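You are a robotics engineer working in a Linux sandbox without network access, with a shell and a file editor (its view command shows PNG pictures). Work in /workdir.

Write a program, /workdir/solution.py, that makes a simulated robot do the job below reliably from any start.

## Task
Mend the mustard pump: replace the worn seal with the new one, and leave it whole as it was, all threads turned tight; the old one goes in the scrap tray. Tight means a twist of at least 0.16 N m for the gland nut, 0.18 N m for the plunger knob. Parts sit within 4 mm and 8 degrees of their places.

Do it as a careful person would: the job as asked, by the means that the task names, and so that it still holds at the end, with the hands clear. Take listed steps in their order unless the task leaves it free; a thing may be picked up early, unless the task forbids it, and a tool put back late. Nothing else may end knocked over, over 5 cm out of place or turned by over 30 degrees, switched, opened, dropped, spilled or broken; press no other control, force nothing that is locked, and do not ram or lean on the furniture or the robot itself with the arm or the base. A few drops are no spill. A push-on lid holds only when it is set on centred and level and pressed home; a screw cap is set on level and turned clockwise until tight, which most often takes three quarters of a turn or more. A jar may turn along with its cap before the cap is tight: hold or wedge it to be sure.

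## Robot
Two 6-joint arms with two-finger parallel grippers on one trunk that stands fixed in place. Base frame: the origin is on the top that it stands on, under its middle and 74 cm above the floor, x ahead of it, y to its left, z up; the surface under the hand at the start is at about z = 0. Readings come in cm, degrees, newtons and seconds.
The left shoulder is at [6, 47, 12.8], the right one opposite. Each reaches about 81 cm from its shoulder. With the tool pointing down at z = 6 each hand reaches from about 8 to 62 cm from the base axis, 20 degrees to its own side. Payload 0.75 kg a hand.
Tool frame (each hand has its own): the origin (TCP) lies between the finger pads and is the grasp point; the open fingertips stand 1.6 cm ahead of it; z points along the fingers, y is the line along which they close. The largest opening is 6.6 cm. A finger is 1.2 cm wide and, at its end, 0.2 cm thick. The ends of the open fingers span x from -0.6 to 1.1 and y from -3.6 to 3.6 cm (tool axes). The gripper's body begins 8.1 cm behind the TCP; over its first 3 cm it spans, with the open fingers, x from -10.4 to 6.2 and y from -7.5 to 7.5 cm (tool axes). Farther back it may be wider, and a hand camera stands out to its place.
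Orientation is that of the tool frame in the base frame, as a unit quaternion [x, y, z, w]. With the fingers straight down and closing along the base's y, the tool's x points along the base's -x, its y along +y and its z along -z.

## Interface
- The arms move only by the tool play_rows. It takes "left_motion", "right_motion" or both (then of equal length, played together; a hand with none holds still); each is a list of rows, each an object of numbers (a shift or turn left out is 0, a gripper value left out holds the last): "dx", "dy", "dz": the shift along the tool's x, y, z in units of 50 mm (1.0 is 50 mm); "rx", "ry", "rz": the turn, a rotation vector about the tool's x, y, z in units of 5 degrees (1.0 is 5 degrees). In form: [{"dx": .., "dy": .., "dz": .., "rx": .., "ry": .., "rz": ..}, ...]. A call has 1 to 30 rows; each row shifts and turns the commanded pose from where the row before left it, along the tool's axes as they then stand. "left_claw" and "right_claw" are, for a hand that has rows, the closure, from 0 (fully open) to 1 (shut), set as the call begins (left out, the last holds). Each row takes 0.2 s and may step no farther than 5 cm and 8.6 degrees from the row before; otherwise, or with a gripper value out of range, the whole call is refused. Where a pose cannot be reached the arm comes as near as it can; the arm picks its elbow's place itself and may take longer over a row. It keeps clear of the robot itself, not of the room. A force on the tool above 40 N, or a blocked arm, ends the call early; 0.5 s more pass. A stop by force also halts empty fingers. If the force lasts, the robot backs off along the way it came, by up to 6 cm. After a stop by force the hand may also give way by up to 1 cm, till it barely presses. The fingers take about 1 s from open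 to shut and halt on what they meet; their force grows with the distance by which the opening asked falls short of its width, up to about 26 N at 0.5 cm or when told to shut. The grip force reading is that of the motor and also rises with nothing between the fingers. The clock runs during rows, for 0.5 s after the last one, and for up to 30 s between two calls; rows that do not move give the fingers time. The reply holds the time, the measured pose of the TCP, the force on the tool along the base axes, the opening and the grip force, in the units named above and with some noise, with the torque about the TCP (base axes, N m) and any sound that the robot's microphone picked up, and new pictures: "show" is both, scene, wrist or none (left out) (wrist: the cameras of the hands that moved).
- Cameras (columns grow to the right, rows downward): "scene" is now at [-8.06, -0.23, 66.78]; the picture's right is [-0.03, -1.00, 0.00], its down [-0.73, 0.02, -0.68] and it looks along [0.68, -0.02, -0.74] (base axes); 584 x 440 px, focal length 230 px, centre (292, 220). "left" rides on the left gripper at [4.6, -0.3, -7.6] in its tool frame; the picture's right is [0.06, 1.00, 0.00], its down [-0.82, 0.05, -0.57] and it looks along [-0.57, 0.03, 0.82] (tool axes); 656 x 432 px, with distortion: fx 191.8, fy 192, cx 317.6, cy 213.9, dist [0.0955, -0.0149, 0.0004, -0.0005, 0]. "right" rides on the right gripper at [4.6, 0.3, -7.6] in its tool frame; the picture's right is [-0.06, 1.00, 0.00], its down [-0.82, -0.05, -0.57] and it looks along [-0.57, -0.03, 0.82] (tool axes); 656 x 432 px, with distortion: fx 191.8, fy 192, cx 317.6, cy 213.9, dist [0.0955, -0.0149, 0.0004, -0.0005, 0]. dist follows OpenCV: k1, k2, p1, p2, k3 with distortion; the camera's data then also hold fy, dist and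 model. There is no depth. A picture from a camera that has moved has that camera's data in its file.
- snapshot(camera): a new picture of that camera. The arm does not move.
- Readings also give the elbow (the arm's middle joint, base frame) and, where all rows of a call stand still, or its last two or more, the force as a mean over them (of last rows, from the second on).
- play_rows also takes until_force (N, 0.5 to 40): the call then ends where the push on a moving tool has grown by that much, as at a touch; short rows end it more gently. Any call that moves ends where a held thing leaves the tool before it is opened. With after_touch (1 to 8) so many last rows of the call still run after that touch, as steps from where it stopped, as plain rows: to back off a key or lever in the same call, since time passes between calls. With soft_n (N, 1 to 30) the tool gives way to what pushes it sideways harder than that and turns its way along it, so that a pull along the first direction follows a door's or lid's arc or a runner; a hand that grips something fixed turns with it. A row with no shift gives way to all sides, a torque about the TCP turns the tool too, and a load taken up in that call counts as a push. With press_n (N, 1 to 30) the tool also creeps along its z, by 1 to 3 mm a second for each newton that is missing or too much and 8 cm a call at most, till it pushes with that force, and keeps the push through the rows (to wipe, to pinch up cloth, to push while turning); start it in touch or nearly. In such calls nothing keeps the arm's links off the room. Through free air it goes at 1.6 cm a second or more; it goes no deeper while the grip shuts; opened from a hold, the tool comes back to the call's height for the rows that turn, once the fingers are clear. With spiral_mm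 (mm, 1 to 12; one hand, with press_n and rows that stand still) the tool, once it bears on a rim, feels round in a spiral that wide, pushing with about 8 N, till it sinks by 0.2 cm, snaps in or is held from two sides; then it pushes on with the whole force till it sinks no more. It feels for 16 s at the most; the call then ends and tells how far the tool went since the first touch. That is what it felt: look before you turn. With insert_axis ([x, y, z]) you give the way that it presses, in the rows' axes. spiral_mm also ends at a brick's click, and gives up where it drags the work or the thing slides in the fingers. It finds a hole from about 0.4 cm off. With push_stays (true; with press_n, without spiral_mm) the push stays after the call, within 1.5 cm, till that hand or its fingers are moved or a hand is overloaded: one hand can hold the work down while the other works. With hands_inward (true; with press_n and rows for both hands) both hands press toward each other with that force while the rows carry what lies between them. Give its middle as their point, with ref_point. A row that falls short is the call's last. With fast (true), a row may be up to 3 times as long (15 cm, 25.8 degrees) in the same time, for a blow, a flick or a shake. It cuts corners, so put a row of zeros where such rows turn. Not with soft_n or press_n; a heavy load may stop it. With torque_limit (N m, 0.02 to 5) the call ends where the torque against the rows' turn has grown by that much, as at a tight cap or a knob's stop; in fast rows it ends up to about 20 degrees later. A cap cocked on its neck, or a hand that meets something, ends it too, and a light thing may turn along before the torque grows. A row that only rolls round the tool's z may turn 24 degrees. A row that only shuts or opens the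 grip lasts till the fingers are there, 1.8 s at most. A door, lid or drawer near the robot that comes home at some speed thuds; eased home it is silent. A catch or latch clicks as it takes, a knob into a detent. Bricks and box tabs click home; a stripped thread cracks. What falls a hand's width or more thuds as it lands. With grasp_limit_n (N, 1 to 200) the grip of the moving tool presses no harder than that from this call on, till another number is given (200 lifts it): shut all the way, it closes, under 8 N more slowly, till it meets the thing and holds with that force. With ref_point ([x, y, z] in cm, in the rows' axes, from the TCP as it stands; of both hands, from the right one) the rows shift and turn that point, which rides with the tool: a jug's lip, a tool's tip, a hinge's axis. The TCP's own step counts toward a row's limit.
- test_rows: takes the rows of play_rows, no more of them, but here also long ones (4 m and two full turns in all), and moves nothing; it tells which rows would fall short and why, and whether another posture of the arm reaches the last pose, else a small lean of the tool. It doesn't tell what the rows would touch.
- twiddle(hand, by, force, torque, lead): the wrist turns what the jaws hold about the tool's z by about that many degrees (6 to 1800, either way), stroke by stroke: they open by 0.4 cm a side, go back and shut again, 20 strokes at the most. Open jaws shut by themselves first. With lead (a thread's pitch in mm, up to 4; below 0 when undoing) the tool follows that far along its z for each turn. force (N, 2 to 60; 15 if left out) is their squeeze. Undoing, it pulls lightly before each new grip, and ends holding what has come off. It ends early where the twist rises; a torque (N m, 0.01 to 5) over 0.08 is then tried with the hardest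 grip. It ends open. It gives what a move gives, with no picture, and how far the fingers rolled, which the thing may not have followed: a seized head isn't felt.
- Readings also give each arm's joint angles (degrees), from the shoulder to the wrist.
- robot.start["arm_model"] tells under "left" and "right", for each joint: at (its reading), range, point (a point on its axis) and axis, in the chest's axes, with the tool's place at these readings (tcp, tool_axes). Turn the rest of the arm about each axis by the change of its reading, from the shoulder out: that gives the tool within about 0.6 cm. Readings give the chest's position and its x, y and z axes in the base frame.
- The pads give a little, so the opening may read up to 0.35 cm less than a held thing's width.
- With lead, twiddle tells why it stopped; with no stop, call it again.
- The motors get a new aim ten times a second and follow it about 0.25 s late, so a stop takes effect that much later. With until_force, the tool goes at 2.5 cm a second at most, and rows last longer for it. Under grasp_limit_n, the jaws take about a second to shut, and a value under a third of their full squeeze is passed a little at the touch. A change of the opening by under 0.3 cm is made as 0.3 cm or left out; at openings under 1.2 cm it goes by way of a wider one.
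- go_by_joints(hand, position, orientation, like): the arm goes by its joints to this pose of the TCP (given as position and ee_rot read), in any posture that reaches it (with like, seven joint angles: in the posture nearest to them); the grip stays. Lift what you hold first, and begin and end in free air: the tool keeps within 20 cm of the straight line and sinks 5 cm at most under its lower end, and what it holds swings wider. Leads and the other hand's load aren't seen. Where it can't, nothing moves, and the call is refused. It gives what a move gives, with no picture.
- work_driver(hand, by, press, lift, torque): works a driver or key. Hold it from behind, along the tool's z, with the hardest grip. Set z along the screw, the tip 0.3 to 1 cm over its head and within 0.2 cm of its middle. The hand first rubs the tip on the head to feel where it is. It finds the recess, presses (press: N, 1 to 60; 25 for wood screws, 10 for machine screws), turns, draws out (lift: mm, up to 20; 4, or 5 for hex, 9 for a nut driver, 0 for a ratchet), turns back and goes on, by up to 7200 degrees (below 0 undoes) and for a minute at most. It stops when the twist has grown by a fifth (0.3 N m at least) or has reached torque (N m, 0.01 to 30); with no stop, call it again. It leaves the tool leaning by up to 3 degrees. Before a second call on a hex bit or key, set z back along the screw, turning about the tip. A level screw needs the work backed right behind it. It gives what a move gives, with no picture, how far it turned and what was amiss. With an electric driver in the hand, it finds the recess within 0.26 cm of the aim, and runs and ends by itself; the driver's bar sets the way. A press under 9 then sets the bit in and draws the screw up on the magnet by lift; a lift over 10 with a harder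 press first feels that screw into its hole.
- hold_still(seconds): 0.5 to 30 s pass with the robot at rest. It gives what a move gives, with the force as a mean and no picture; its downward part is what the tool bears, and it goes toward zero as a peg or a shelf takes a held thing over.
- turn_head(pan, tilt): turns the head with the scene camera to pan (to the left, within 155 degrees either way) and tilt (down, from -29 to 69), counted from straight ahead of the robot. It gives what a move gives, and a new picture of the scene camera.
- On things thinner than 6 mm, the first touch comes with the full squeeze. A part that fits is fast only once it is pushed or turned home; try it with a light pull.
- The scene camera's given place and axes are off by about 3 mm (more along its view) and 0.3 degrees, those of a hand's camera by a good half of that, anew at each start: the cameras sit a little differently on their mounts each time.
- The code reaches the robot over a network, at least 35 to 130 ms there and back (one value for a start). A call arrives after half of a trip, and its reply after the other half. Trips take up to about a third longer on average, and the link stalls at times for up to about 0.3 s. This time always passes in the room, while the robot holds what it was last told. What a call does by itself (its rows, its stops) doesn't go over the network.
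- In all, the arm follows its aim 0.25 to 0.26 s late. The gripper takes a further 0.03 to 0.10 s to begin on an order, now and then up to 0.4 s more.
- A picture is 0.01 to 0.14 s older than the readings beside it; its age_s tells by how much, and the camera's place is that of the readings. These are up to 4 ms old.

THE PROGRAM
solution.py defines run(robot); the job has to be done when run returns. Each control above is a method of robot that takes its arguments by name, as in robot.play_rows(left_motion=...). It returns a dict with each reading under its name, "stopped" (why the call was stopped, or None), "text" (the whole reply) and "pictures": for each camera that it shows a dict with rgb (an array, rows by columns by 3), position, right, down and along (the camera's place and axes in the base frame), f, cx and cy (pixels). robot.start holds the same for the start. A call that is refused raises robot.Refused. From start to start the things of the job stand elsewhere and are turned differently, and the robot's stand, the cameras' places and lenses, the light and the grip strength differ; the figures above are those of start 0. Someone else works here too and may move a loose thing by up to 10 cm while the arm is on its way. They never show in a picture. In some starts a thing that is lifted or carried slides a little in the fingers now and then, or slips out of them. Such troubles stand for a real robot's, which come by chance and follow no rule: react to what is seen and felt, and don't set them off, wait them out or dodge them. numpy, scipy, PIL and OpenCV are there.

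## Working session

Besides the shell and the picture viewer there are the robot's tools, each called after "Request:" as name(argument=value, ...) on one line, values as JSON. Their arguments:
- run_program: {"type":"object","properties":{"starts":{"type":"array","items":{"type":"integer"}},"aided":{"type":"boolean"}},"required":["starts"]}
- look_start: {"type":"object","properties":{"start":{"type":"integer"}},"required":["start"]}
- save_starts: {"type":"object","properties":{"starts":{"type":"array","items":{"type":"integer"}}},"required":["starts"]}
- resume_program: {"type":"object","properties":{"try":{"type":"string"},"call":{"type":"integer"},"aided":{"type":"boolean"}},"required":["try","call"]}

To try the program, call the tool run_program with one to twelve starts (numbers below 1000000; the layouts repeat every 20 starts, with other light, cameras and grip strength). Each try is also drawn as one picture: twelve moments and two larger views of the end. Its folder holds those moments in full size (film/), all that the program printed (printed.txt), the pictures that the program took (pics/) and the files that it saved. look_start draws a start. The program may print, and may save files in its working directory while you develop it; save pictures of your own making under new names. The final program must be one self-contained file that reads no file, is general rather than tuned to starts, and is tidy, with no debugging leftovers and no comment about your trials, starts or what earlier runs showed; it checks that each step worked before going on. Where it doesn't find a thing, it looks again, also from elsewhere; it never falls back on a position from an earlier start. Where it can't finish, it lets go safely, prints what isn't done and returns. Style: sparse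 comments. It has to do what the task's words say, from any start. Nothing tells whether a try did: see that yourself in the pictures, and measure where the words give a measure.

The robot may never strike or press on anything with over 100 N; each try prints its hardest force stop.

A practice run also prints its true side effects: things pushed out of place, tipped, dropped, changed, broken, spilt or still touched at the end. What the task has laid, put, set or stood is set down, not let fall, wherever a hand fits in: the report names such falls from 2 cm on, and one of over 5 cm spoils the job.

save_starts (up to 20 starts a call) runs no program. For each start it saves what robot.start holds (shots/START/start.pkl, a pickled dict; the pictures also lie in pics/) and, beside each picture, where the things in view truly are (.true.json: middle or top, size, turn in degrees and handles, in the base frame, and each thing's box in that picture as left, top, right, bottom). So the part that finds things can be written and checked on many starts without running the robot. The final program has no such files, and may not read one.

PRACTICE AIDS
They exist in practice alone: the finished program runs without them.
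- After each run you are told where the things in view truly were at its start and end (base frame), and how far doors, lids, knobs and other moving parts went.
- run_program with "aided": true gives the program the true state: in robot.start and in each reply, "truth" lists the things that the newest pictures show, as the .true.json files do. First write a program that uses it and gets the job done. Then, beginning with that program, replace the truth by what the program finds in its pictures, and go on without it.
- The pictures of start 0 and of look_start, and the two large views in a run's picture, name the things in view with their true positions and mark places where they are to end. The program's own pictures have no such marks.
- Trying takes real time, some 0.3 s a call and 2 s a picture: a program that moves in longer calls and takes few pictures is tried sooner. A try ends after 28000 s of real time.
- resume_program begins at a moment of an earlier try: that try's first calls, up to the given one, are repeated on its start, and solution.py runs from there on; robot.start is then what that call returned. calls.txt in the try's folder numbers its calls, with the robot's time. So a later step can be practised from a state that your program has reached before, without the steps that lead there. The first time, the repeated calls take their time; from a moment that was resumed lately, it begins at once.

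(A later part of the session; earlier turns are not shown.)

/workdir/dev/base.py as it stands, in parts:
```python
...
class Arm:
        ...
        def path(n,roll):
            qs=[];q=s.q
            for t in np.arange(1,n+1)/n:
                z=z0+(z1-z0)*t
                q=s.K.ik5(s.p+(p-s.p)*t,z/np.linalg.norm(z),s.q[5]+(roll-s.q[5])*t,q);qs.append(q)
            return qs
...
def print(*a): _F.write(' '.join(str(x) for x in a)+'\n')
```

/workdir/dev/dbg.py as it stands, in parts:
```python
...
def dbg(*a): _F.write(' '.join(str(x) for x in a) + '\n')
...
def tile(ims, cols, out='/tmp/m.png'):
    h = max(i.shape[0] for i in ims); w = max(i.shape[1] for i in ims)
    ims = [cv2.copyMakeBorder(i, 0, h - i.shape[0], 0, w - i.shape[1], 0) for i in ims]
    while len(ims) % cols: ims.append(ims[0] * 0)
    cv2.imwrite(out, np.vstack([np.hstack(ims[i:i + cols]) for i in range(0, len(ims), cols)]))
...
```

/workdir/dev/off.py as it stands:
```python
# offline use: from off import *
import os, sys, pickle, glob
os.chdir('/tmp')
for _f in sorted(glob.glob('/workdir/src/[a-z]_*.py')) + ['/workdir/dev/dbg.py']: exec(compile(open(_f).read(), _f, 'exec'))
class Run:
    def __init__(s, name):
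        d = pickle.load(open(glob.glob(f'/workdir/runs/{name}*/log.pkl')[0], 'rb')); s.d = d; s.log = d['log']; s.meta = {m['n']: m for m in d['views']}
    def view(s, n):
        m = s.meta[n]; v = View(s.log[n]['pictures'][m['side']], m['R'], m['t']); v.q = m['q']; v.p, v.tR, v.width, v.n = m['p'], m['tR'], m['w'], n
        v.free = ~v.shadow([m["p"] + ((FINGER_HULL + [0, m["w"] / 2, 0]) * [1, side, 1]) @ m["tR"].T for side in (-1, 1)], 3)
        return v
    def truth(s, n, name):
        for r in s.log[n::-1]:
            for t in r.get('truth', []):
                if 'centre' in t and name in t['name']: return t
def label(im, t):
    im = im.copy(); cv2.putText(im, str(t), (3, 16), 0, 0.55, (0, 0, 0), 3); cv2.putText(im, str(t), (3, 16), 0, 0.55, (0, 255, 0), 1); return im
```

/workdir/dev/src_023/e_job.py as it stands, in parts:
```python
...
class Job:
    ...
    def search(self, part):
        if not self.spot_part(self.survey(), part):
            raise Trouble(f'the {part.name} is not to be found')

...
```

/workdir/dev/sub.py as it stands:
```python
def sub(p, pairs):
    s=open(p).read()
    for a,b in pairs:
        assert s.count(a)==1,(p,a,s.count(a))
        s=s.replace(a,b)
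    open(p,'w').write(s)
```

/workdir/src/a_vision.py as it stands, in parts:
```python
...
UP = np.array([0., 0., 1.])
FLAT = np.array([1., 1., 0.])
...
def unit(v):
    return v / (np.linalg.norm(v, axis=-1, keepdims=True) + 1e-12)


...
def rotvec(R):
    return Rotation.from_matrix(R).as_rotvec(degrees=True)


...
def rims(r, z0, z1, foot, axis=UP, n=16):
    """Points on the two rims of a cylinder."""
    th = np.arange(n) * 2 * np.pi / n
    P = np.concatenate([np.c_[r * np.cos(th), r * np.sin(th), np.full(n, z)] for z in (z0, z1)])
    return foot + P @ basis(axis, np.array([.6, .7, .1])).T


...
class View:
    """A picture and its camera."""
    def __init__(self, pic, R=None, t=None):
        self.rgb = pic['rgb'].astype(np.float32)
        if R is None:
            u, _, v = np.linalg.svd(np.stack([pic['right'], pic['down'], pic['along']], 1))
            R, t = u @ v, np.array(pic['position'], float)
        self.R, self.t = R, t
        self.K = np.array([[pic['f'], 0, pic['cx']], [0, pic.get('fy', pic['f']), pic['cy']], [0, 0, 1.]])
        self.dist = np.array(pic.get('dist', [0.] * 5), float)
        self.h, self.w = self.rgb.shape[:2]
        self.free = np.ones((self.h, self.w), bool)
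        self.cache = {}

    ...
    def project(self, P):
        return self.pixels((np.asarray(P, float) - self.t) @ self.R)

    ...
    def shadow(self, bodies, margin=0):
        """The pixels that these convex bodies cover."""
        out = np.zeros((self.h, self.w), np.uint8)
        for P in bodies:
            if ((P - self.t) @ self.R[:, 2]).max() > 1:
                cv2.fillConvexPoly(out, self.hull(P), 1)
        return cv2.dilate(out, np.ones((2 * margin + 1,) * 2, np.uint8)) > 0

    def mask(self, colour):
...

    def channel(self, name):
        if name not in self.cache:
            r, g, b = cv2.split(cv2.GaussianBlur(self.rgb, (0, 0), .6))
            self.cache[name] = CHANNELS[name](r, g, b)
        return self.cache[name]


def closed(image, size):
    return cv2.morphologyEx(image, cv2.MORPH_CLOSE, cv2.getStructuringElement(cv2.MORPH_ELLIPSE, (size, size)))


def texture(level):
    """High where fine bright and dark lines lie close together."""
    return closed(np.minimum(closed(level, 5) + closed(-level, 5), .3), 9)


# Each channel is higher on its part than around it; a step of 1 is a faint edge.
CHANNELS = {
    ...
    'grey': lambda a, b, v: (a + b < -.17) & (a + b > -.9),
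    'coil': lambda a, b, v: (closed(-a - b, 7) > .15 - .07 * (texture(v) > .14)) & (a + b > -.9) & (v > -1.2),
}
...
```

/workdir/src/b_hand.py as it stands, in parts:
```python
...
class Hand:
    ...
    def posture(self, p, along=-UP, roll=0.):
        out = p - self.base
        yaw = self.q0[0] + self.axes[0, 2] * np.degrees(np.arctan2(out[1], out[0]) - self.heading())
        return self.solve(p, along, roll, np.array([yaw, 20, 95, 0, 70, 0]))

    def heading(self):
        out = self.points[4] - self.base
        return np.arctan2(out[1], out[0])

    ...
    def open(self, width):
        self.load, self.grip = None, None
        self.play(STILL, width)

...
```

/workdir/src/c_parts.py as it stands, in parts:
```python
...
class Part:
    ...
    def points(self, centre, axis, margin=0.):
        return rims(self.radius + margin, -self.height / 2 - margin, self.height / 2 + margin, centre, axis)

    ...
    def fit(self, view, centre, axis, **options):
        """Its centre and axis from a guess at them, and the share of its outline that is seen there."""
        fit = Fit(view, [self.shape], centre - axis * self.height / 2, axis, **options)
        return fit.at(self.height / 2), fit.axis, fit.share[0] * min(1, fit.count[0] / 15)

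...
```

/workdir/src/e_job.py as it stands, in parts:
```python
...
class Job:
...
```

View /tmp/m.png

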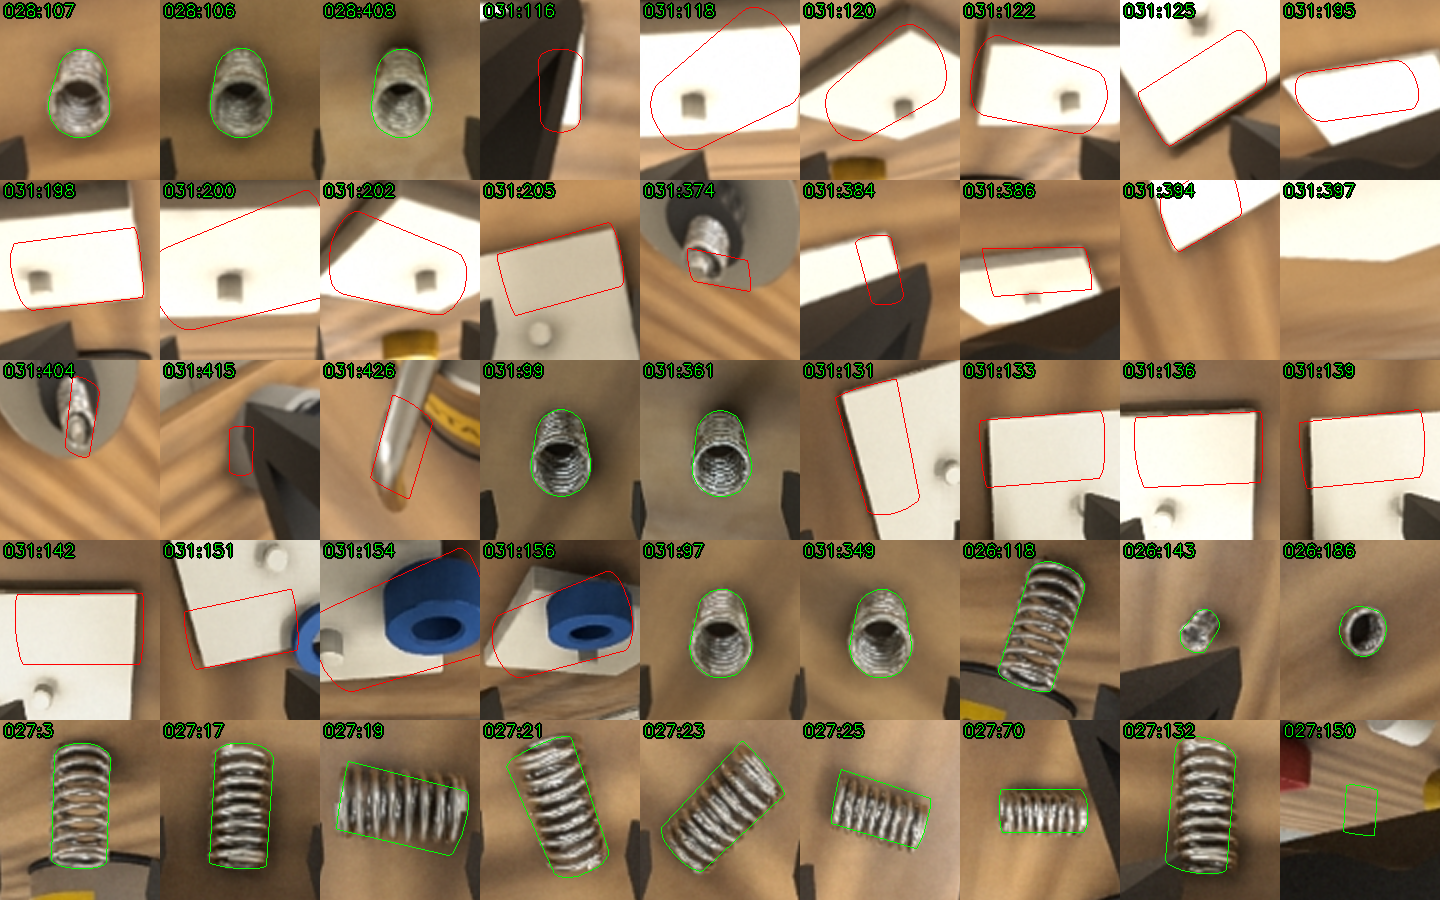

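```bash
cd /workdir && cat > /tmp/p5.py <<'E'
import sys; sys.path.insert(0,'/workdir/dev')
from off import *
class Rb: start=pickle.load(open('/workdir/shots/0/start.pkl','rb'))
J=Job(Rb); s=J.spring
for d,c,a,ok,name in pickle.load(open('/tmp/springs.pkl','rb')):
    v=View.__new__(View); v.__dict__=d; v.rgb=v.rgb.astype(np.float32); v.cache={}
    body=v.shadow([s.points(c,a,-.15)])&v.free
    if body.sum()<5: print(name,'none'); continue
    L=np.log(cv2.GaussianBlur(v.rgb.mean(2),(0,0),.6)+25)
    g=np.hypot(*np.gradient(L)); T=texture(L)
    sd=np.sqrt(np.maximum(cv2.GaussianBlur(L*L,(0,0),2)-cv2.GaussianBlur(L,(0,0),2)**2,0))
    print(ok,name,body.sum(),'grad q25 %.3f med %.3f | tex q25 %.2f med %.2f | sd q25 %.3f'%(np.percentile(g[body],25),np.median(g[body]),np.percentile(T[body],25),np.median(T[body]),np.percentile(sd[body],25)))
E
python3 /tmp/p5.py | sort
```

```text
031:397 none
False 031:116 48 grad q25 0.016 med 0.048 | tex q25 0.04 med 0.04 | sd q25 0.166
False 031:118 2676 grad q25 0.001 med 0.001 | tex q25 0.00 med 0.00 | sd q25 0.000
False 031:120 1728 grad q25 0.001 med 0.001 | tex q25 0.00 med 0.00 | sd q25 0.002
False 031:122 1885 grad q25 0.001 med 0.002 | tex q25 0.00 med 0.00 | sd q25 0.002
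False 031:125 1599 grad q25 0.001 med 0.001 | tex q25 0.00 med 0.00 | sd q25 0.000
False 031:131 1530 grad q25 0.002 med 0.002 | tex q25 0.00 med 0.01 | sd q25 0.002
False 031:133 1684 grad q25 0.002 med 0.002 | tex q25 0.00 med 0.01 | sd q25 0.003
False 031:136 1807 grad q25 0.001 med 0.002 | tex q25 0.00 med 0.00 | sd q25 0.002
False 031:139 1658 grad q25 0.002 med 0.003 | tex q25 0.00 med 0.00 | sd q25 0.003
False 031:142 1824 grad q25 0.001 med 0.002 | tex q25 0.00 med 0.00 | sd q25 0.003
False 031:151 1352 grad q25 0.002 med 0.003 | tex q25 0.00 med 0.01 | sd q25 0.003
False 031:154 3290 grad q25 0.009 med 0.019 | tex q25 0.01 med 0.02 | sd q25 0.036
False 031:156 2022 grad q25 0.007 med 0.017 | tex q25 0.01 med 0.02 | sd q25 0.034
False 031:195 1144 grad q25 0.000 med 0.001 | tex q25 0.00 med 0.00 | sd q25 0.000
False 031:198 1760 grad q25 0.001 med 0.002 | tex q25 0.00 med 0.00 | sd q25 0.001
False 031:200 3351 grad q25 0.001 med 0.001 | tex q25 0.00 med 0.00 | sd q25 0.001
False 031:202 1948 grad q25 0.001 med 0.002 | tex q25 0.00 med 0.00 | sd q25 0.002
False 031:205 1574 grad q25 0.002 med 0.003 | tex q25 0.00 med 0.01 | sd q25 0.003
False 031:374 405 grad q25 0.010 med 0.067 | tex q25 0.01 med 0.09 | sd q25 0.063
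False 031:384 202 grad q25 0.001 med 0.001 | tex q25 0.00 med 0.00 | sd q25 0.006
False 031:386 972 grad q25 0.003 med 0.009 | tex q25 0.00 med 0.00 | sd q25 0.014
False 031:394 863 grad q25 0.000 med 0.001 | tex q25 0.00 med 0.00 | sd q25 0.000
False 031:404 435 grad q25 0.057 med 0.100 | tex q25 0.12 med 0.18 | sd q25 0.137
False 031:415 105 grad q25 0.018 med 0.024 | tex q25 0.05 med 0.05 | sd q25 0.047
False 031:426 823 grad q25 0.026 med 0.051 | tex q25 0.08 med 0.09 | sd q25 0.067
True 026:118 1445 grad q25 0.087 med 0.153 | tex q25 0.30 med 0.30 | sd q25 0.158
True 026:143 211 grad q25 0.080 med 0.125 | tex q25 0.17 med 0.22 | sd q25 0.157
True 026:186 364 grad q25 0.084 med 0.178 | tex q25 0.15 med 0.22 | sd q25 0.253
True 027:132 1515 grad q25 0.110 med 0.203 | tex q25 0.30 med 0.30 | sd q25 0.253
True 027:150 132 grad q25 0.012 med 0.026 | tex q25 0.06 med 0.08 | sd q25 0.032
True 027:17 1459 grad q25 0.124 med 0.218 | tex q25 0.30 med 0.30 | sd q25 0.272
True 027:19 1779 grad q25 0.085 med 0.151 | tex q25 0.30 med 0.30 | sd q25 0.190
True 027:21 1740 grad q25 0.097 med 0.177 | tex q25 0.30 med 0.30 | sd q25 0.225
True 027:23 1610 grad q25 0.084 med 0.155 | tex q25 0.28 med 0.30 | sd q25 0.188
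True 027:25 1063 grad q25 0.080 med 0.138 | tex q25 0.23 med 0.30 | sd q25 0.156
True 027:3 1373 grad q25 0.081 med 0.144 | tex q25 0.26 med 0.30 | sd q25 0.160
True 027:70 769 grad q25 0.082 med 0.150 | tex q25 0.25 med 0.30 | sd q25 0.180
True 028:106 859 grad q25 0.049 med 0.084 | tex q25 0.12 med 0.15 | sd q25 0.122
True 028:107 853 grad q25 0.044 med 0.077 | tex q25 0.09 med 0.11 | sd q25 0.115
True 028:408 841 grad q25 0.045 med 0.079 | tex q25 0.11 med 0.13 | sd q25 0.106
True 031:349 850 grad q25 0.049 med 0.087 | tex q25 0.13 med 0.16 | sd q25 0.132
True 031:361 817 grad q25 0.060 med 0.107 | tex q25 0.22 med 0.30 | sd q25 0.129
True 031:97 853 grad q25 0.051 med 0.093 | tex q25 0.13 med 0.19 | sd q25 0.129
True 031:99 813 grad q25 0.074 med 0.118 | tex q25 0.23 med 0.27 | sd q25 0.159
```

```bash
cd /workdir && cat > /tmp/p6.py <<'E'
import sys; sys.path.insert(0,'/workdir/dev')
from off import *
ims=[]
for rn in ('031_start0','031_start5','028_start3','028_start0'):
    r=Run(rn)
    ns=[n for n,x in enumerate(r.log) if n and 'scene' in x.get('pictures',{})]
    print(rn,ns[:8])
    V=[View(r.log[n]['pictures']['scene']) for n in (ns[0],ns[1],ns[-1])]
    L=[np.log(cv2.GaussianBlur(v.rgb,(0,0),.8)+25) for v in V]
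    for v,l in zip(V[1:],L[1:]):
        d=l-L[0]; m=np.median(d.reshape(-1,3),0); d=abs(d-m).max(2)
        print(v.t-V[0].t,rotvec(v.R@V[0].R.T),m,np.percentile(d,[50,90,99]))
        ims.append(np.hstack([v.rgb.astype(np.uint8)[90:330,130:490,::-1],cv2.cvtColor(np.clip(d*1000,0,255).astype(np.uint8),cv2.COLOR_GRAY2BGR)[90:330,130:490]]))
    del r
tile(ims,2)
E
python3 /tmp/p6.py
```

```text
031_start0 [3, 102, 106, 148, 155, 231, 237, 244]
[0. 0. 0.] [-0.  0.  0.] [0. 0. 0.] [0.01 0.03 0.61]
[-0.01  0.01  0.  ] [0.   0.07 0.07] [0. 0. 0.] [0.01 0.11 1.09]
031_start5 [3, 99, 100, 162, 167, 172, 177, 182]
[0. 0. 0.] [-0.   -0.   -0.01] [-0.01 -0.01 -0.01] [0.01 0.03 0.51]
[0. 0. 0.] [-0.   -0.   -0.01] [-0.01 -0.01 -0.01] [0.01 0.03 0.8 ]
028_start3 [3, 206, 245, 271]
[0. 0. 0.] [ 0.   -0.01  0.01] [-0.01 -0.01 -0.01] [0.01 0.04 0.76]
[0. 0. 0.] [ 0.   -0.01  0.01] [-0.01 -0.01 -0.  ] [0.01 0.04 0.73]
028_start0 [3, 105, 206, 219, 232, 243, 255, 268]
[ 0.    0.   -0.01] [0.   0.01 0.  ] [0. 0. 0.] [0.01 0.03 0.64]
[ 0.    0.   -0.01] [0.   0.01 0.  ] [-0. -0.  0.] [0.01 0.03 0.62]
```

View /tmp/m.png

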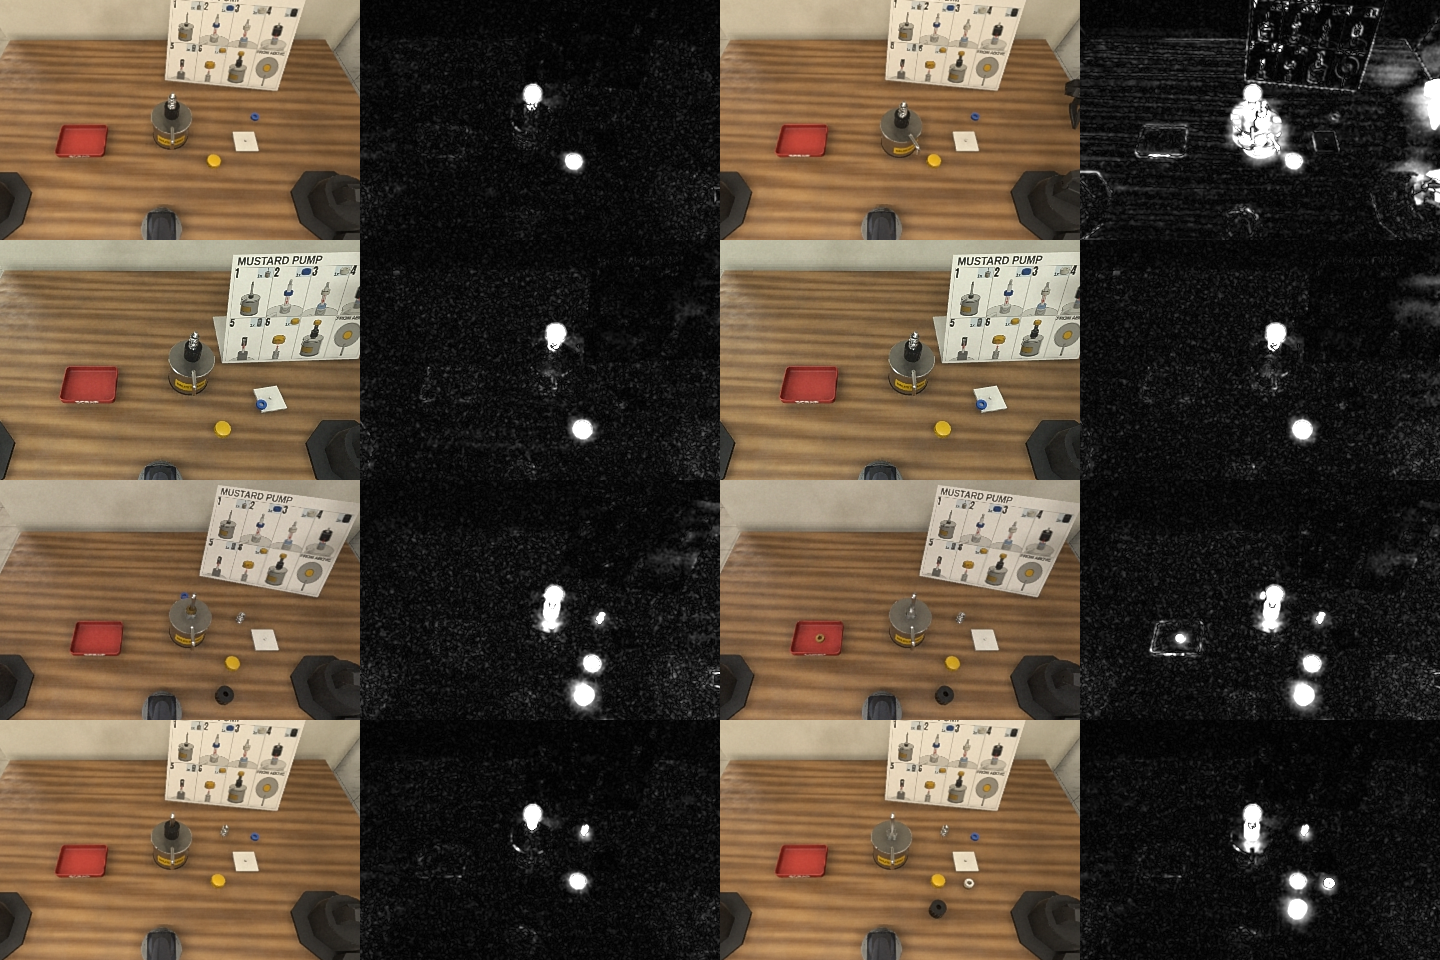

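```bash
cd /workdir && cp -r src /tmp/src_031 && cat dev/sub.py && cat > /tmp/ed1.py <<'E'
import sys; sys.path.insert(0,'/workdir/dev')
from sub import sub
sub('/workdir/src/a_vision.py',[
("""        self.free = np.ones((self.h, self.w), bool)
""","""        self.free = self.changed = np.ones((self.h, self.w), bool)
"""),
("""    def channel(self, name):""","""    def compare(self, earlier):
        \"\"\"Notes what has changed since an earlier picture, if that was taken from the same place.\"\"\"
        if np.linalg.norm(rotvec(self.R.T @ earlier.R)) < .3:
            now, then = (np.log(cv2.GaussianBlur(view.rgb, (0, 0), .8) + 25) for view in (self, earlier))
            self.changed = abs(now - then - np.median(now - then, (0, 1))).max(2) > .13

    def channel(self, name):"""),
("""# Each channel is higher""","""def contrast(level):
    mean, square = (cv2.GaussianBlur(x, (0, 0), 2) for x in (level, level ** 2))
    return np.sqrt(np.maximum(square - mean ** 2, 0))


# Each channel is higher"""),
("""(closed(-a - b, 7) > .15 - .07 * (texture(v) > .14)) & (a + b > -.9) & (v > -1.2),""","""(closed(-a - b, 7) > .08) & (a + b > -.9) & (contrast(v) > .08),"""),
])
E
python3 /tmp/ed1.py; cat > /tmp/p7.py <<'E'
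import sys; sys.path.insert(0,'/workdir/dev')
from off import *
class Rb: start=pickle.load(open('/workdir/shots/0/start.pkl','rb'))
J=Job(Rb); s=J.spring; ims=[]
for d,c,a,ok,name in pickle.load(open('/tmp/springs.pkl','rb')):
    v=View.__new__(View); v.__dict__=d; v.rgb=v.rgb.astype(np.float32); v.cache={}
    body=v.shadow([s.points(c,a)])&v.free
    m=v.mask('coil'); patch=m&v.shadow([rims(s.radius+2,-2,2,c)])
    print(ok,name,body.sum(),'cover %.2f iou %.2f'%((m&body).sum()/(body.sum()+1),(patch&body).sum()/((patch|body).sum()+1)))
    im=v.rgb.astype(np.uint8)[...,::-1].copy(); im[m,2]=255; im=cv2.resize(im,None,fx=2,fy=2)
    u,w=((v.project(c)+.5)*2).astype(int); u=np.clip(u,80,im.shape[1]-80); w=np.clip(w,90,im.shape[0]-90)
    ims.append(label(im[w-90:w+90,u-80:u+80],name))
tile(ims,9)
E
python3 /tmp/p7.py | sort
```

```text
def sub(p, pairs):
    s=open(p).read()
    for a,b in pairs:
        assert s.count(a)==1,(p,a,s.count(a))
        s=s.replace(a,b)
    open(p,'w').write(s)
False 031:116 94 cover 0.98 iou 0.32
False 031:118 3375 cover 0.25 iou 0.19
False 031:120 2207 cover 0.32 iou 0.20
False 031:122 2407 cover 0.32 iou 0.22
False 031:125 2014 cover 0.23 iou 0.16
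False 031:131 1942 cover 0.26 iou 0.21
False 031:133 2154 cover 0.24 iou 0.20
False 031:136 2317 cover 0.23 iou 0.17
False 031:139 2142 cover 0.24 iou 0.20
False 031:142 2337 cover 0.23 iou 0.18
False 031:151 1731 cover 0.33 iou 0.23
False 031:154 4154 cover 0.24 iou 0.15
False 031:156 2520 cover 0.32 iou 0.19
False 031:195 1417 cover 0.25 iou 0.19
False 031:198 2267 cover 0.31 iou 0.20
False 031:200 4283 cover 0.21 iou 0.14
False 031:202 2511 cover 0.38 iou 0.22
False 031:205 2029 cover 0.23 iou 0.20
False 031:374 505 cover 0.69 iou 0.30
False 031:384 268 cover 0.52 iou 0.35
False 031:386 1160 cover 0.52 iou 0.42
False 031:394 1043 cover 0.29 iou 0.23
False 031:397 0 cover 0.00 iou 0.00
False 031:404 554 cover 0.90 iou 0.42
False 031:415 140 cover 0.09 iou 0.07
False 031:426 1027 cover 0.63 iou 0.43
True 026:118 1831 cover 0.99 iou 0.82
True 026:143 257 cover 0.99 iou 0.71
True 026:186 488 cover 0.97 iou 0.79
True 027:132 1904 cover 0.87 iou 0.85
True 027:150 167 cover 0.00 iou 0.00
True 027:17 1816 cover 0.84 iou 0.82
True 027:19 2173 cover 0.82 iou 0.74
True 027:21 2212 cover 0.81 iou 0.78
True 027:23 2064 cover 0.73 iou 0.71
True 027:25 1295 cover 0.83 iou 0.69
True 027:3 1743 cover 0.97 iou 0.81
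True 027:70 962 cover 0.75 iou 0.72
True 028:106 1132 cover 0.96 iou 0.86
True 028:107 1105 cover 0.92 iou 0.84
True 028:408 1084 cover 0.87 iou 0.71
True 031:349 1109 cover 0.98 iou 0.80
True 031:361 1043 cover 0.97 iou 0.79
True 031:97 1112 cover 0.95 iou 0.80
True 031:99 1057 cover 0.99 iou 0.88
```

```bash
cd /workdir && cat > /tmp/p8.py <<'E'
import sys; sys.path.insert(0,'/workdir/dev')
from off import *
import re, collections
class Rb: start=pickle.load(open('/workdir/shots/0/start.pkl','rb'))
J=Job(Rb); P=dict(knob=J.knob,spring=J.spring,nut=J.nut,bush=J.bush,worn=J.worn,new=J.seal)
D=collections.defaultdict(list)
for f in sorted(glob.glob('/workdir/runs/0[23]*/dbg.txt')):
    rn=f.split('/')[-2]; r=None
    for l in open(f):
        m=re.search(r'(\d+) t\d+ examine\(view\d+\) -> (\w+) s([\d.]+) \[at \[([^\]]*)\] \[([^\]]*)\]\] T\[([^\]]*)\]/(\d+)',l)
        if m and m[2]=='True':
            r=r or Run(rn); c=np.array(m[4].split(),float); a=unit(np.array(m[5].split(),float)); t=np.array(m[6].split(','),float); n=int(m[1])
            if np.linalg.norm(c-t)>2: continue
            name=min(P,key=lambda k: np.linalg.norm(np.array((r.truth(n,k) or {'centre':[1e3]*3})['centre'])-t)); s=P[name]
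            v=r.view(n); body=v.shadow([s.points(c,a)])&v.free
            patch=v.mask(s.colour)&v.shadow([rims(s.radius+2,-2,2,c)])
            D[name].append((round((patch&body).sum()/((patch|body).sum()+1),2),round((patch&body).sum()/(body.sum()+1),2),rn[:3]+':%d'%n))
    del r
for k,v in D.items(): print(k,[(float(a),float(b),c) for a,b,c in sorted(v)[:8]],len(v))
E
python3 /tmp/p8.py
```

```text
knob [(0.63, 0.64, '028:84'), (0.65, 0.66, '031:88'), (0.72, 0.73, '031:81'), (0.74, 0.74, '031:372'), (0.74, 0.75, '031:85'), (0.76, 0.77, '028:431'), (0.76, 0.77, '028:88'), (0.76, 0.77, '031:84')] 9
spring [(0.71, 0.87, '028:408'), (0.79, 0.97, '031:361'), (0.8, 0.95, '031:97'), (0.8, 0.98, '031:349'), (0.84, 0.92, '028:107'), (0.86, 0.96, '028:106'), (0.88, 0.99, '031:99')] 7
nut [(0.62, 0.62, '028:178'), (0.71, 0.73, '028:173'), (0.74, 0.75, '028:328'), (0.79, 0.82, '031:169'), (0.85, 0.88, '031:277'), (0.87, 0.87, '031:164'), (0.89, 0.9, '031:267')] 7
bush [(0.29, 0.67, '031:256'), (0.39, 0.81, '028:303'), (0.55, 0.7, '028:194'), (0.68, 0.72, '031:244'), (0.71, 0.73, '028:194'), (0.73, 0.73, '031:188'), (0.76, 0.82, '031:181')] 7
worn [(0.43, 0.43, '031:228'), (0.45, 0.45, '028:242'), (0.46, 0.46, '031:456'), (0.48, 0.48, '028:509'), (0.48, 0.48, '031:471'), (0.49, 0.49, '031:199'), (0.56, 0.56, '031:213'), (0.56, 0.57, '031:216')] 13
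new [(0.79, 0.79, '028:281'), (0.8, 0.8, '028:279'), (0.81, 0.81, '031:218'), (0.81, 0.81, '031:232'), (0.84, 0.84, '031:203'), (0.85, 0.86, '030:6'), (0.86, 0.86, '028:249'), (0.86, 0.87, '029:6')] 9
```

```bash
cd /workdir && cat > /tmp/p9.py <<'E'
import sys; sys.path.insert(0,'/workdir/dev')
from off import *
import re, collections
class Rb: start=pickle.load(open('/workdir/shots/0/start.pkl','rb'))
J=Job(Rb); P=dict(worn=J.worn,new=J.seal,bush=J.bush,nut=J.nut,spring=J.spring,knob=J.knob)
D=collections.defaultdict(list); ims=[]
for rn in ('031_start6','031_start11','028_start0','028_start3'):
    r=Run(rn); seen=set()
    for l in open(f'/workdir/runs/{rn}/dbg.txt'):
        m=re.search(r'see_pump\(view(\d+)\) -> Fit\(\[([^\]]*)\]',l)
        if not m: continue
        n=int(m[1]); pump=np.array(m[2].split(),float)*FLAT; v=r.view(n)
        if v.p[2]<23: continue
        on=[k for k in P if r.truth(n,k) and np.linalg.norm((np.array(r.truth(n,k)['centre'])-pump)[:2])<1 and 10<r.truth(n,k)['centre'][2]<22]
        top=on[-1] if on else None
        if (top,round(v.q[5]/100)) in seen: continue
        seen.add((top,round(v.q[5]/100)))
        nxt={None:['worn','new'],'worn':['bush'],'new':['bush'],'bush':['nut'],'nut':['spring'],'spring':['knob'],'knob':[]}[top]
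        for k in ([top] if top else [])+nxt:
            s=P[k]; c,a,share=s.fit(v,pump+(s.free+s.height/2)*UP,UP,shift=np.array([.15,.15,.3]),tilt=.3)
            body=v.shadow([s.points(c,UP)])&v.free; cover=v.mask(s.colour)[body].mean()
            D[k,k==top].append('%.2f/%.2f'%(share,cover))
            im=cv2.resize(v.rgb.astype(np.uint8)[...,::-1],None,fx=2,fy=2,interpolation=cv2.INTER_CUBIC)
            cv2.polylines(im,[cv2.convexHull(((v.project(s.points(c,UP))+.5)*2).round().astype(np.int32))],True,(0,255,0) if k==top else (0,0,255))
            u,w=((v.project(c)+.5)*2).astype(int); u=np.clip(u,70,im.shape[1]-70); w=np.clip(w,70,im.shape[0]-70)
            if rn<'029' or len(ims)<40: ims.append(label(im[w-70:w+70,u-70:u+70],k[:3]+' %.2f/%.2f'%(share,cover)))
    del r
for k in sorted(D): print(k,D[k])
tile(ims[:70],10)
E
python3 /tmp/p9.py
```

```text
('bush', False) ['0.01/0.03', '0.79/0.41', '0.04/0.08', '0.92/0.18', '0.01/0.04', '0.92/0.30']
('bush', True) ['0.86/0.98', '1.00/0.98', '0.93/0.95', '1.00/0.76', '0.89/0.95', '0.83/0.96', '1.00/0.89']
('knob', False) ['0.00/0.00', '0.00/0.00', '0.00/0.00', '0.00/0.00', '0.00/0.00', '0.00/0.00', '0.00/0.00']
('knob', True) ['1.00/0.68', '1.00/0.81', '1.00/0.69', '0.93/0.78']
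('new', False) ['0.00/0.00', '0.00/0.00', '0.06/0.00', '0.00/0.00']
('new', True) ['1.00/0.58', '1.00/0.58', '1.00/0.56']
('nut', False) ['0.17/0.13', '0.00/0.06', '0.04/0.25', '0.00/0.14', '0.17/0.26', '0.20/0.20', '0.00/0.03']
('nut', True) ['0.80/0.86', '1.00/0.85', '0.77/0.92', '1.00/0.87', '0.77/0.93', '0.75/0.90', '1.00/0.86']
('spring', False) ['0.42/0.78', '0.00/0.49', '0.20/0.81', '0.00/0.55', '0.14/0.75', '0.14/0.81', '0.00/0.53']
('spring', True) ['0.35/0.99', '0.97/0.89', '0.48/0.99', '0.96/0.92', '0.39/0.97', '0.17/0.97', '0.97/0.93']
('worn', False) ['0.00/0.00', '0.00/0.00', '0.00/0.00', '0.00/0.00']
('worn', True) ['0.87/0.55', '0.75/0.35', '0.78/0.33']
```

View /tmp/m.png

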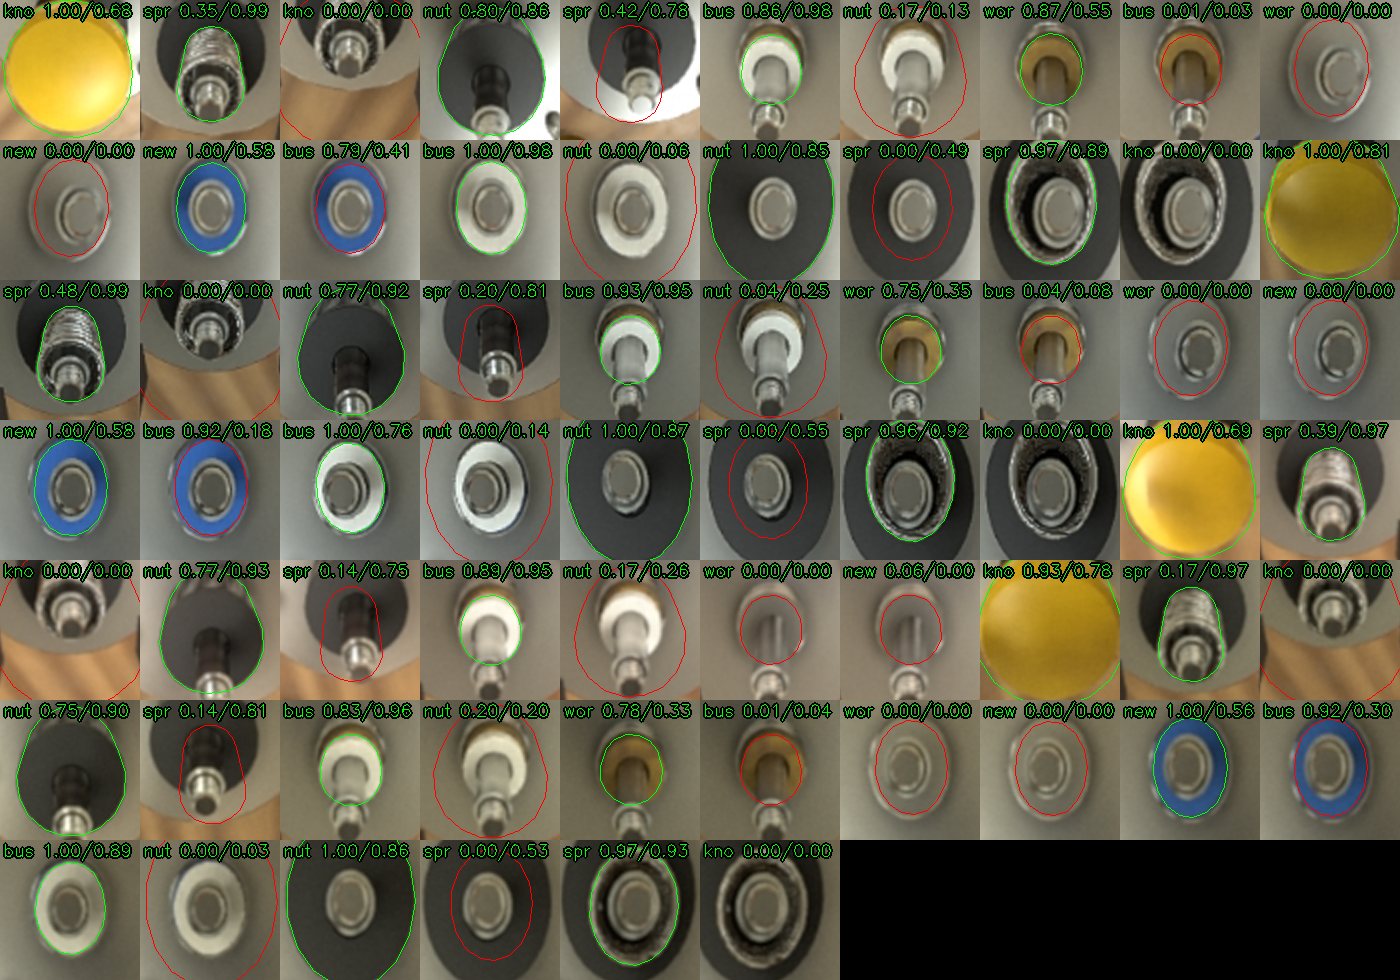

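```bash
cd /workdir && cat > /tmp/p10.py <<'E'
import sys; sys.path.insert(0,'/workdir/dev')
from off import *
class Rb: start=pickle.load(open('/workdir/shots/0/start.pkl','rb'))
J=Job(Rb); H=J.hands[0]
for d in (40,44,47,49,51,53,55,57):
    p=H.base+d*heading(-60)
    print(d,max([z for z in np.arange(15,40,.25) if H.posture(p+z*UP) is not None] or [0]))
print(H.range)
E
python3 /tmp/p10.py; grep -h "see_load" runs/02[2-9]*/dbg.txt runs/03*/dbg.txt | cut -c1-140 | head -70
```

```text
40 36.0
44 33.25
47 30.5
49 28.25
51 25.5
53 22.0
55 18.0
57 0
[[-175.  175.]
 [-104.   70.]
 [   2.  178.]
 [-175.  175.]
 [  10.  126.]
 [-175.  175.]]
  81 t155 see_load(view81) -> True [held [-0.09  0.06  0.67] [1. 3.]] T[37.7, 17.6, 5.5]/1/-143.0
  99 t183 see_load(view99) -> True [held [0.51 0.05 1.25] [1. 0.]] T[16.5, 14.4, 5.7]/23/172.0
  163 t296 see_load(view163) -> True [held [0.22 0.02 0.33] [0. 0.]] T[46.8, 16.4, 5.5]/1/-146.0
  181 t327 see_load(view181) -> True [held [-0.06  0.    1.41] [-0. -1.]] T[29.0, 17.3, 5.1]/1/66.0
  197 t355 see_load(view197) -> True [held [-0.1   0.03  1.4 ] [-1. -0.]] T[26.2, 29.2, 5.2]/1/-23.0
   214 t396 see_load(view214) -> True [held [ 0.18 -0.02  2.07] [ 1. -1.]] T[16.6, -8.4, 3.7]/1/46.0
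  235 t439 see_load(view235) -> True [held [0.29 0.02 1.45] [1. 1.]] T[28.3, 5.9, 22.8]/0/-85.0
  264 t482 see_load(view264) -> True [held [0.27 0.03 1.2 ] [1. 0.]] T[28.7, 5.9, 22.6]/0/77.0
  289 t517 see_load(view289) -> True [held [-0.05  0.02  0.57] [1. 0.]] T[28.5, 6.1, 24.0]/1/-175.0
  372 t652 see_load(view372) -> True [held [0.14 0.01 0.3 ] [ 0. -0.]] T[29.6, 6.1, 24.3]/1/64.0
  396 t684 see_load(view396) -> True [held [-0.27  0.04  1.15] [0. 3.]] T[29.4, 5.7, 23.1]/1/-131.0
 11 t368 see_load(view11) -> 0.71 [held [0.24 0.01 2.03] [-57.   0.]] T[38.1, 16.0, 6.2]/72/88.0
 51 t449 see_load(view51) -> 0.92 [held [0.62 0.   0.44] [35.  0.]] T[40.7, 23.9, 5.6]/90/148.0
 75 t497 see_load(view75) -> 1.00 [held [ 0.52 -0.    0.79] [36. -0.]] T[49.8, 23.9, 5.8]/90/-32.0
 99 t551 see_load(view99) -> 1.00 [held [-0.02  0.05  0.7 ] [36. -0.]] T[50.0, 23.8, 5.5]/2/-136.0
 11 t372 see_load(view11) -> 0.62 [held [-0.35  0.16  0.61] 38] T[19.6, 14.2, 4.7]/90/90.0
 36 t435 see_load(view36) -> 1.00 [held [0.45 0.01 1.38] -52] T[42.5, 25.5, 5.1]/91/-178.0
 62 t499 see_load(view62) -> 0.97 [held [-0.01  0.02  0.56] 38] T[15.3, 22.6, 6.0]/91/118.0
 87 t566 see_load(view87) -> 1.00 [held [0.32 0.01 0.64] 38] T[15.7, 22.8, 5.9]/177/47.0
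 112 t632 see_load(view112) -> 0.73 [held [0.3  0.03 1.09] 38] T[38.0, 17.5, 1.1]/0/-143.0
  140 t698 see_load(view140) -> 0.48 [held [0.28 0.12 0.75] -44] T[19.9, 14.1, 1.1]/90/90.0
  142 t704 see_load(view142) -> 0.62 [held [0.29 0.06 1.34] -62] T[19.9, 14.1, 1.1]/90/90.0
  144 t710 see_load(view144) -> 0.45 [held [0.29 0.06 1.34] -62] T[19.9, 14.1, 1.1]/90/90.0
  77 t156 see_load(view77) -> 0.99 [held [0.16 0.02 0.6 ] 1] T[19.5, -17.6, 5.2]/1/-65.0
  95 t189 see_load(view95) -> 1.00 [held [-0.18  0.    0.71] -0] T[37.5, -22.1, 6.3]/0/-90.0
  172 t345 see_load(view172) -> 1.00 [held [0.02 0.02 0.31] 0] T[10.6, -15.8, 6.1]/0/-67.0
  188 t376 see_load(view188) -> 0.90 [held [0.08 0.01 0.64] 1] T[18.1, -26.5, 4.9]/9/-92.0
  82 t162 see_load(view82) -> 0.88 [held [-0.15  0.03  0.88] 0] T[13.5, -20.8, 5.1]/6/-46.0
  100 t198 see_load(view100) -> 0.97 [held [-0.19  0.01  0.29] 0] T[28.7, -25.6, 6.3]/0/-156.0
  166 t321 see_load(view166) -> 0.95 [held [-0.06  0.01  0.39] 1] T[4.5, -17.8, 5.7]/0/-41.0
  187 t360 see_load(view187) -> 1.00 [held [-0.08  0.01  1.19] 0] T[-3.0, -21.9, 4.8]/1/-105.0
  215 t410 see_load(view215) -> 1.00 [held [-0.17 -0.02  1.91] -0] T[17.1, 4.6, 3.7]/3/-47.0
  236 t451 see_load(view236) -> 0.90 [held [0.25 0.02 1.34] 0] T[21.4, 19.6, 4.8]/1/3.0
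  257 t500 see_load(view257) -> 1.00 [held [ 0.23 -0.02  1.48] 0] T[21.5, -11.0, 23.0]/1/-105.0
  273 t538 see_load(view273) -> 1.00 [held [ 0.26 -0.01 -0.67] 1] T[30.0, -34.1, 6.5]/14/105.0
  287 t562 see_load(view287) -> 1.00 [held [ 0.23 -0.02  1.48] 0] T[21.3, -11.0, 22.8]/1/-119.0
  311 t606 see_load(view311) -> 1.00 [held [ 0.44 -0.01  1.14] -0] T[21.4, -11.1, 23.1]/0/-112.0
  334 t643 see_load(view334) -> 1.00 [held [0.39 0.   0.43] 0] T[21.3, -10.8, 24.4]/0/-45.0
  415 t792 see_load(view415) -> 0.96 [held [ 0.48 -0.01  0.52] -1] T[21.4, -11.3, 24.2]/0/-98.0
  438 t828 see_load(view438) -> 1.00 [held [0.45 0.01 0.67] 1] T[21.2, -10.8, 23.0]/1/-48.0
14 t498 see_load(view14) -> 0.68 [held [0.2  0.03 1.58] -0] T[21.5, -11.0, 22.8]/1/-105.0
113 t623 see_load(view113) -> 1.00 [held [ 0.32 -0.01  1.35] 0] T[21.6, -11.2, 22.9]/0/-111.0
126 t660 see_load(view126) -> 1.00 [held [ 0.31 -0.01  1.32] 0] T[21.7, -10.9, 22.5]/4/-112.0
138 t687 see_load(view138) -> 1.00 [held [ 0.31 -0.01  1.32] 0] T[21.5, -10.7, 22.5]/3/-119.0
  82 t163 see_load(view82) -> 0.97 [held [0.11 0.02 0.72] 0] T[19.3, -16.0, 5.4]/1/-64.0
  78 t160 see_load(view78) -> 1.00 [held [0.03 0.01 0.43] 2] T[19.2, -17.6, 5.4]/0/-63.0
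  93 t193 see_load(view93) -> 1.00 [held [-0.12  0.01  0.68] -0] T[33.1, -19.2, 6.4]/0/146.0
  163 t321 see_load(view163) -> 1.00 [held [0.04 0.01 0.3 ] -0] T[35.9, -29.4, 6.2]/1/-102.0
  182 t355 see_load(view182) -> 0.93 [held [-0.14 -0.02  1.69] -0] T[11.9, -23.4, 4.2]/8/-95.0
  200 t385 see_load(view200) -> 1.00 [held [-0.13 -0.01  1.71] 0] T[16.3, 6.6, 4.4]/0/-33.0
  222 t440 see_load(view222) -> 0.96 [held [ 0.2  -0.01  1.25] 0] T[26.4, 24.7, 4.9]/0/-15.0
  239 t485 see_load(view239) -> 1.00 [held [ 0.18 -0.01  1.51] 0] T[26.0, -5.5, 22.8]/0/-25.0
  263 t525 see_load(view263) -> 0.96 [held [ 0.37 -0.01  1.12] -0] T[26.2, -5.8, 23.1]/1/-60.0
  284 t579 see_load(view284) -> 1.00 [held [0.48 0.   0.49] -0] T[26.8, -6.3, 24.6]/0/-65.0
  368 t761 see_load(view368) -> 1.00 [held [ 0.41 -0.02  0.59] 0] T[26.3, -6.5, 24.5]/0/-174.0
  391 t796 see_load(view391) -> 1.00 [held [0.41 0.   0.6 ] 1] T[25.9, -6.5, 23.7]/1/-67.0
  78 t156 see_load(view78) -> 0.87 [held [0.01 0.02 0.78] 0] T[13.7, -16.4, 5.3]/0/-30.0
  75 t148 see_load(view75) -> 0.91 [held [ 0.11 -0.01  0.84] 0] T[19.2, 17.0, 5.3]/0/-53.0
  91 t180 see_load(view91) -> 0.97 [held [-0.11 -0.01  0.41] 0] T[35.7, 15.7, 6.1]/1/-78.0
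  158 t304 see_load(view158) -> 0.97 [held [ 0.03 -0.    0.32] -0] T[10.1, 15.1, 6.1]/1/-89.0
  175 t337 see_load(view175) -> 1.00 [held [-0.09 -0.    1.71] -0] T[44.9, 15.9, 4.3]/0/-77.0
  193 t366 see_load(view193) -> 1.00 [held [-0.13 -0.    1.69] 0] T[20.6, 29.9, 5.1]/1/-17.0
   210 t403 see_load(view210) -> 1.00 [held [0.69 0.01 1.57] -51] T[34.3, 25.1, 4.5]/1/-107.0
  226 t438 see_load(view226) -> 0.97 [held [0.46 0.02 1.48] 0] T[24.8, 5.8, 22.8]/1/157.0
  251 t477 see_load(view251) -> 0.96 [held [ 0.37 -0.    1.08] -0] T[24.2, 5.8, 23.7]/1/-73.0
  273 t509 see_load(view273) -> 0.99 [held [0.45 0.   0.57] 0] T[24.2, 5.9, 24.2]/1/-69.0
  355 t673 see_load(view355) -> 1.00 [held [0.05 0.03 0.4 ] 0] T[24.3, 6.4, 24.5]/0/-15.0
  379 t708 see_load(view379) -> 0.96 [held [0.46 0.   0.61] 0] T[24.3, 6.5, 23.4]/0/-49.0
```

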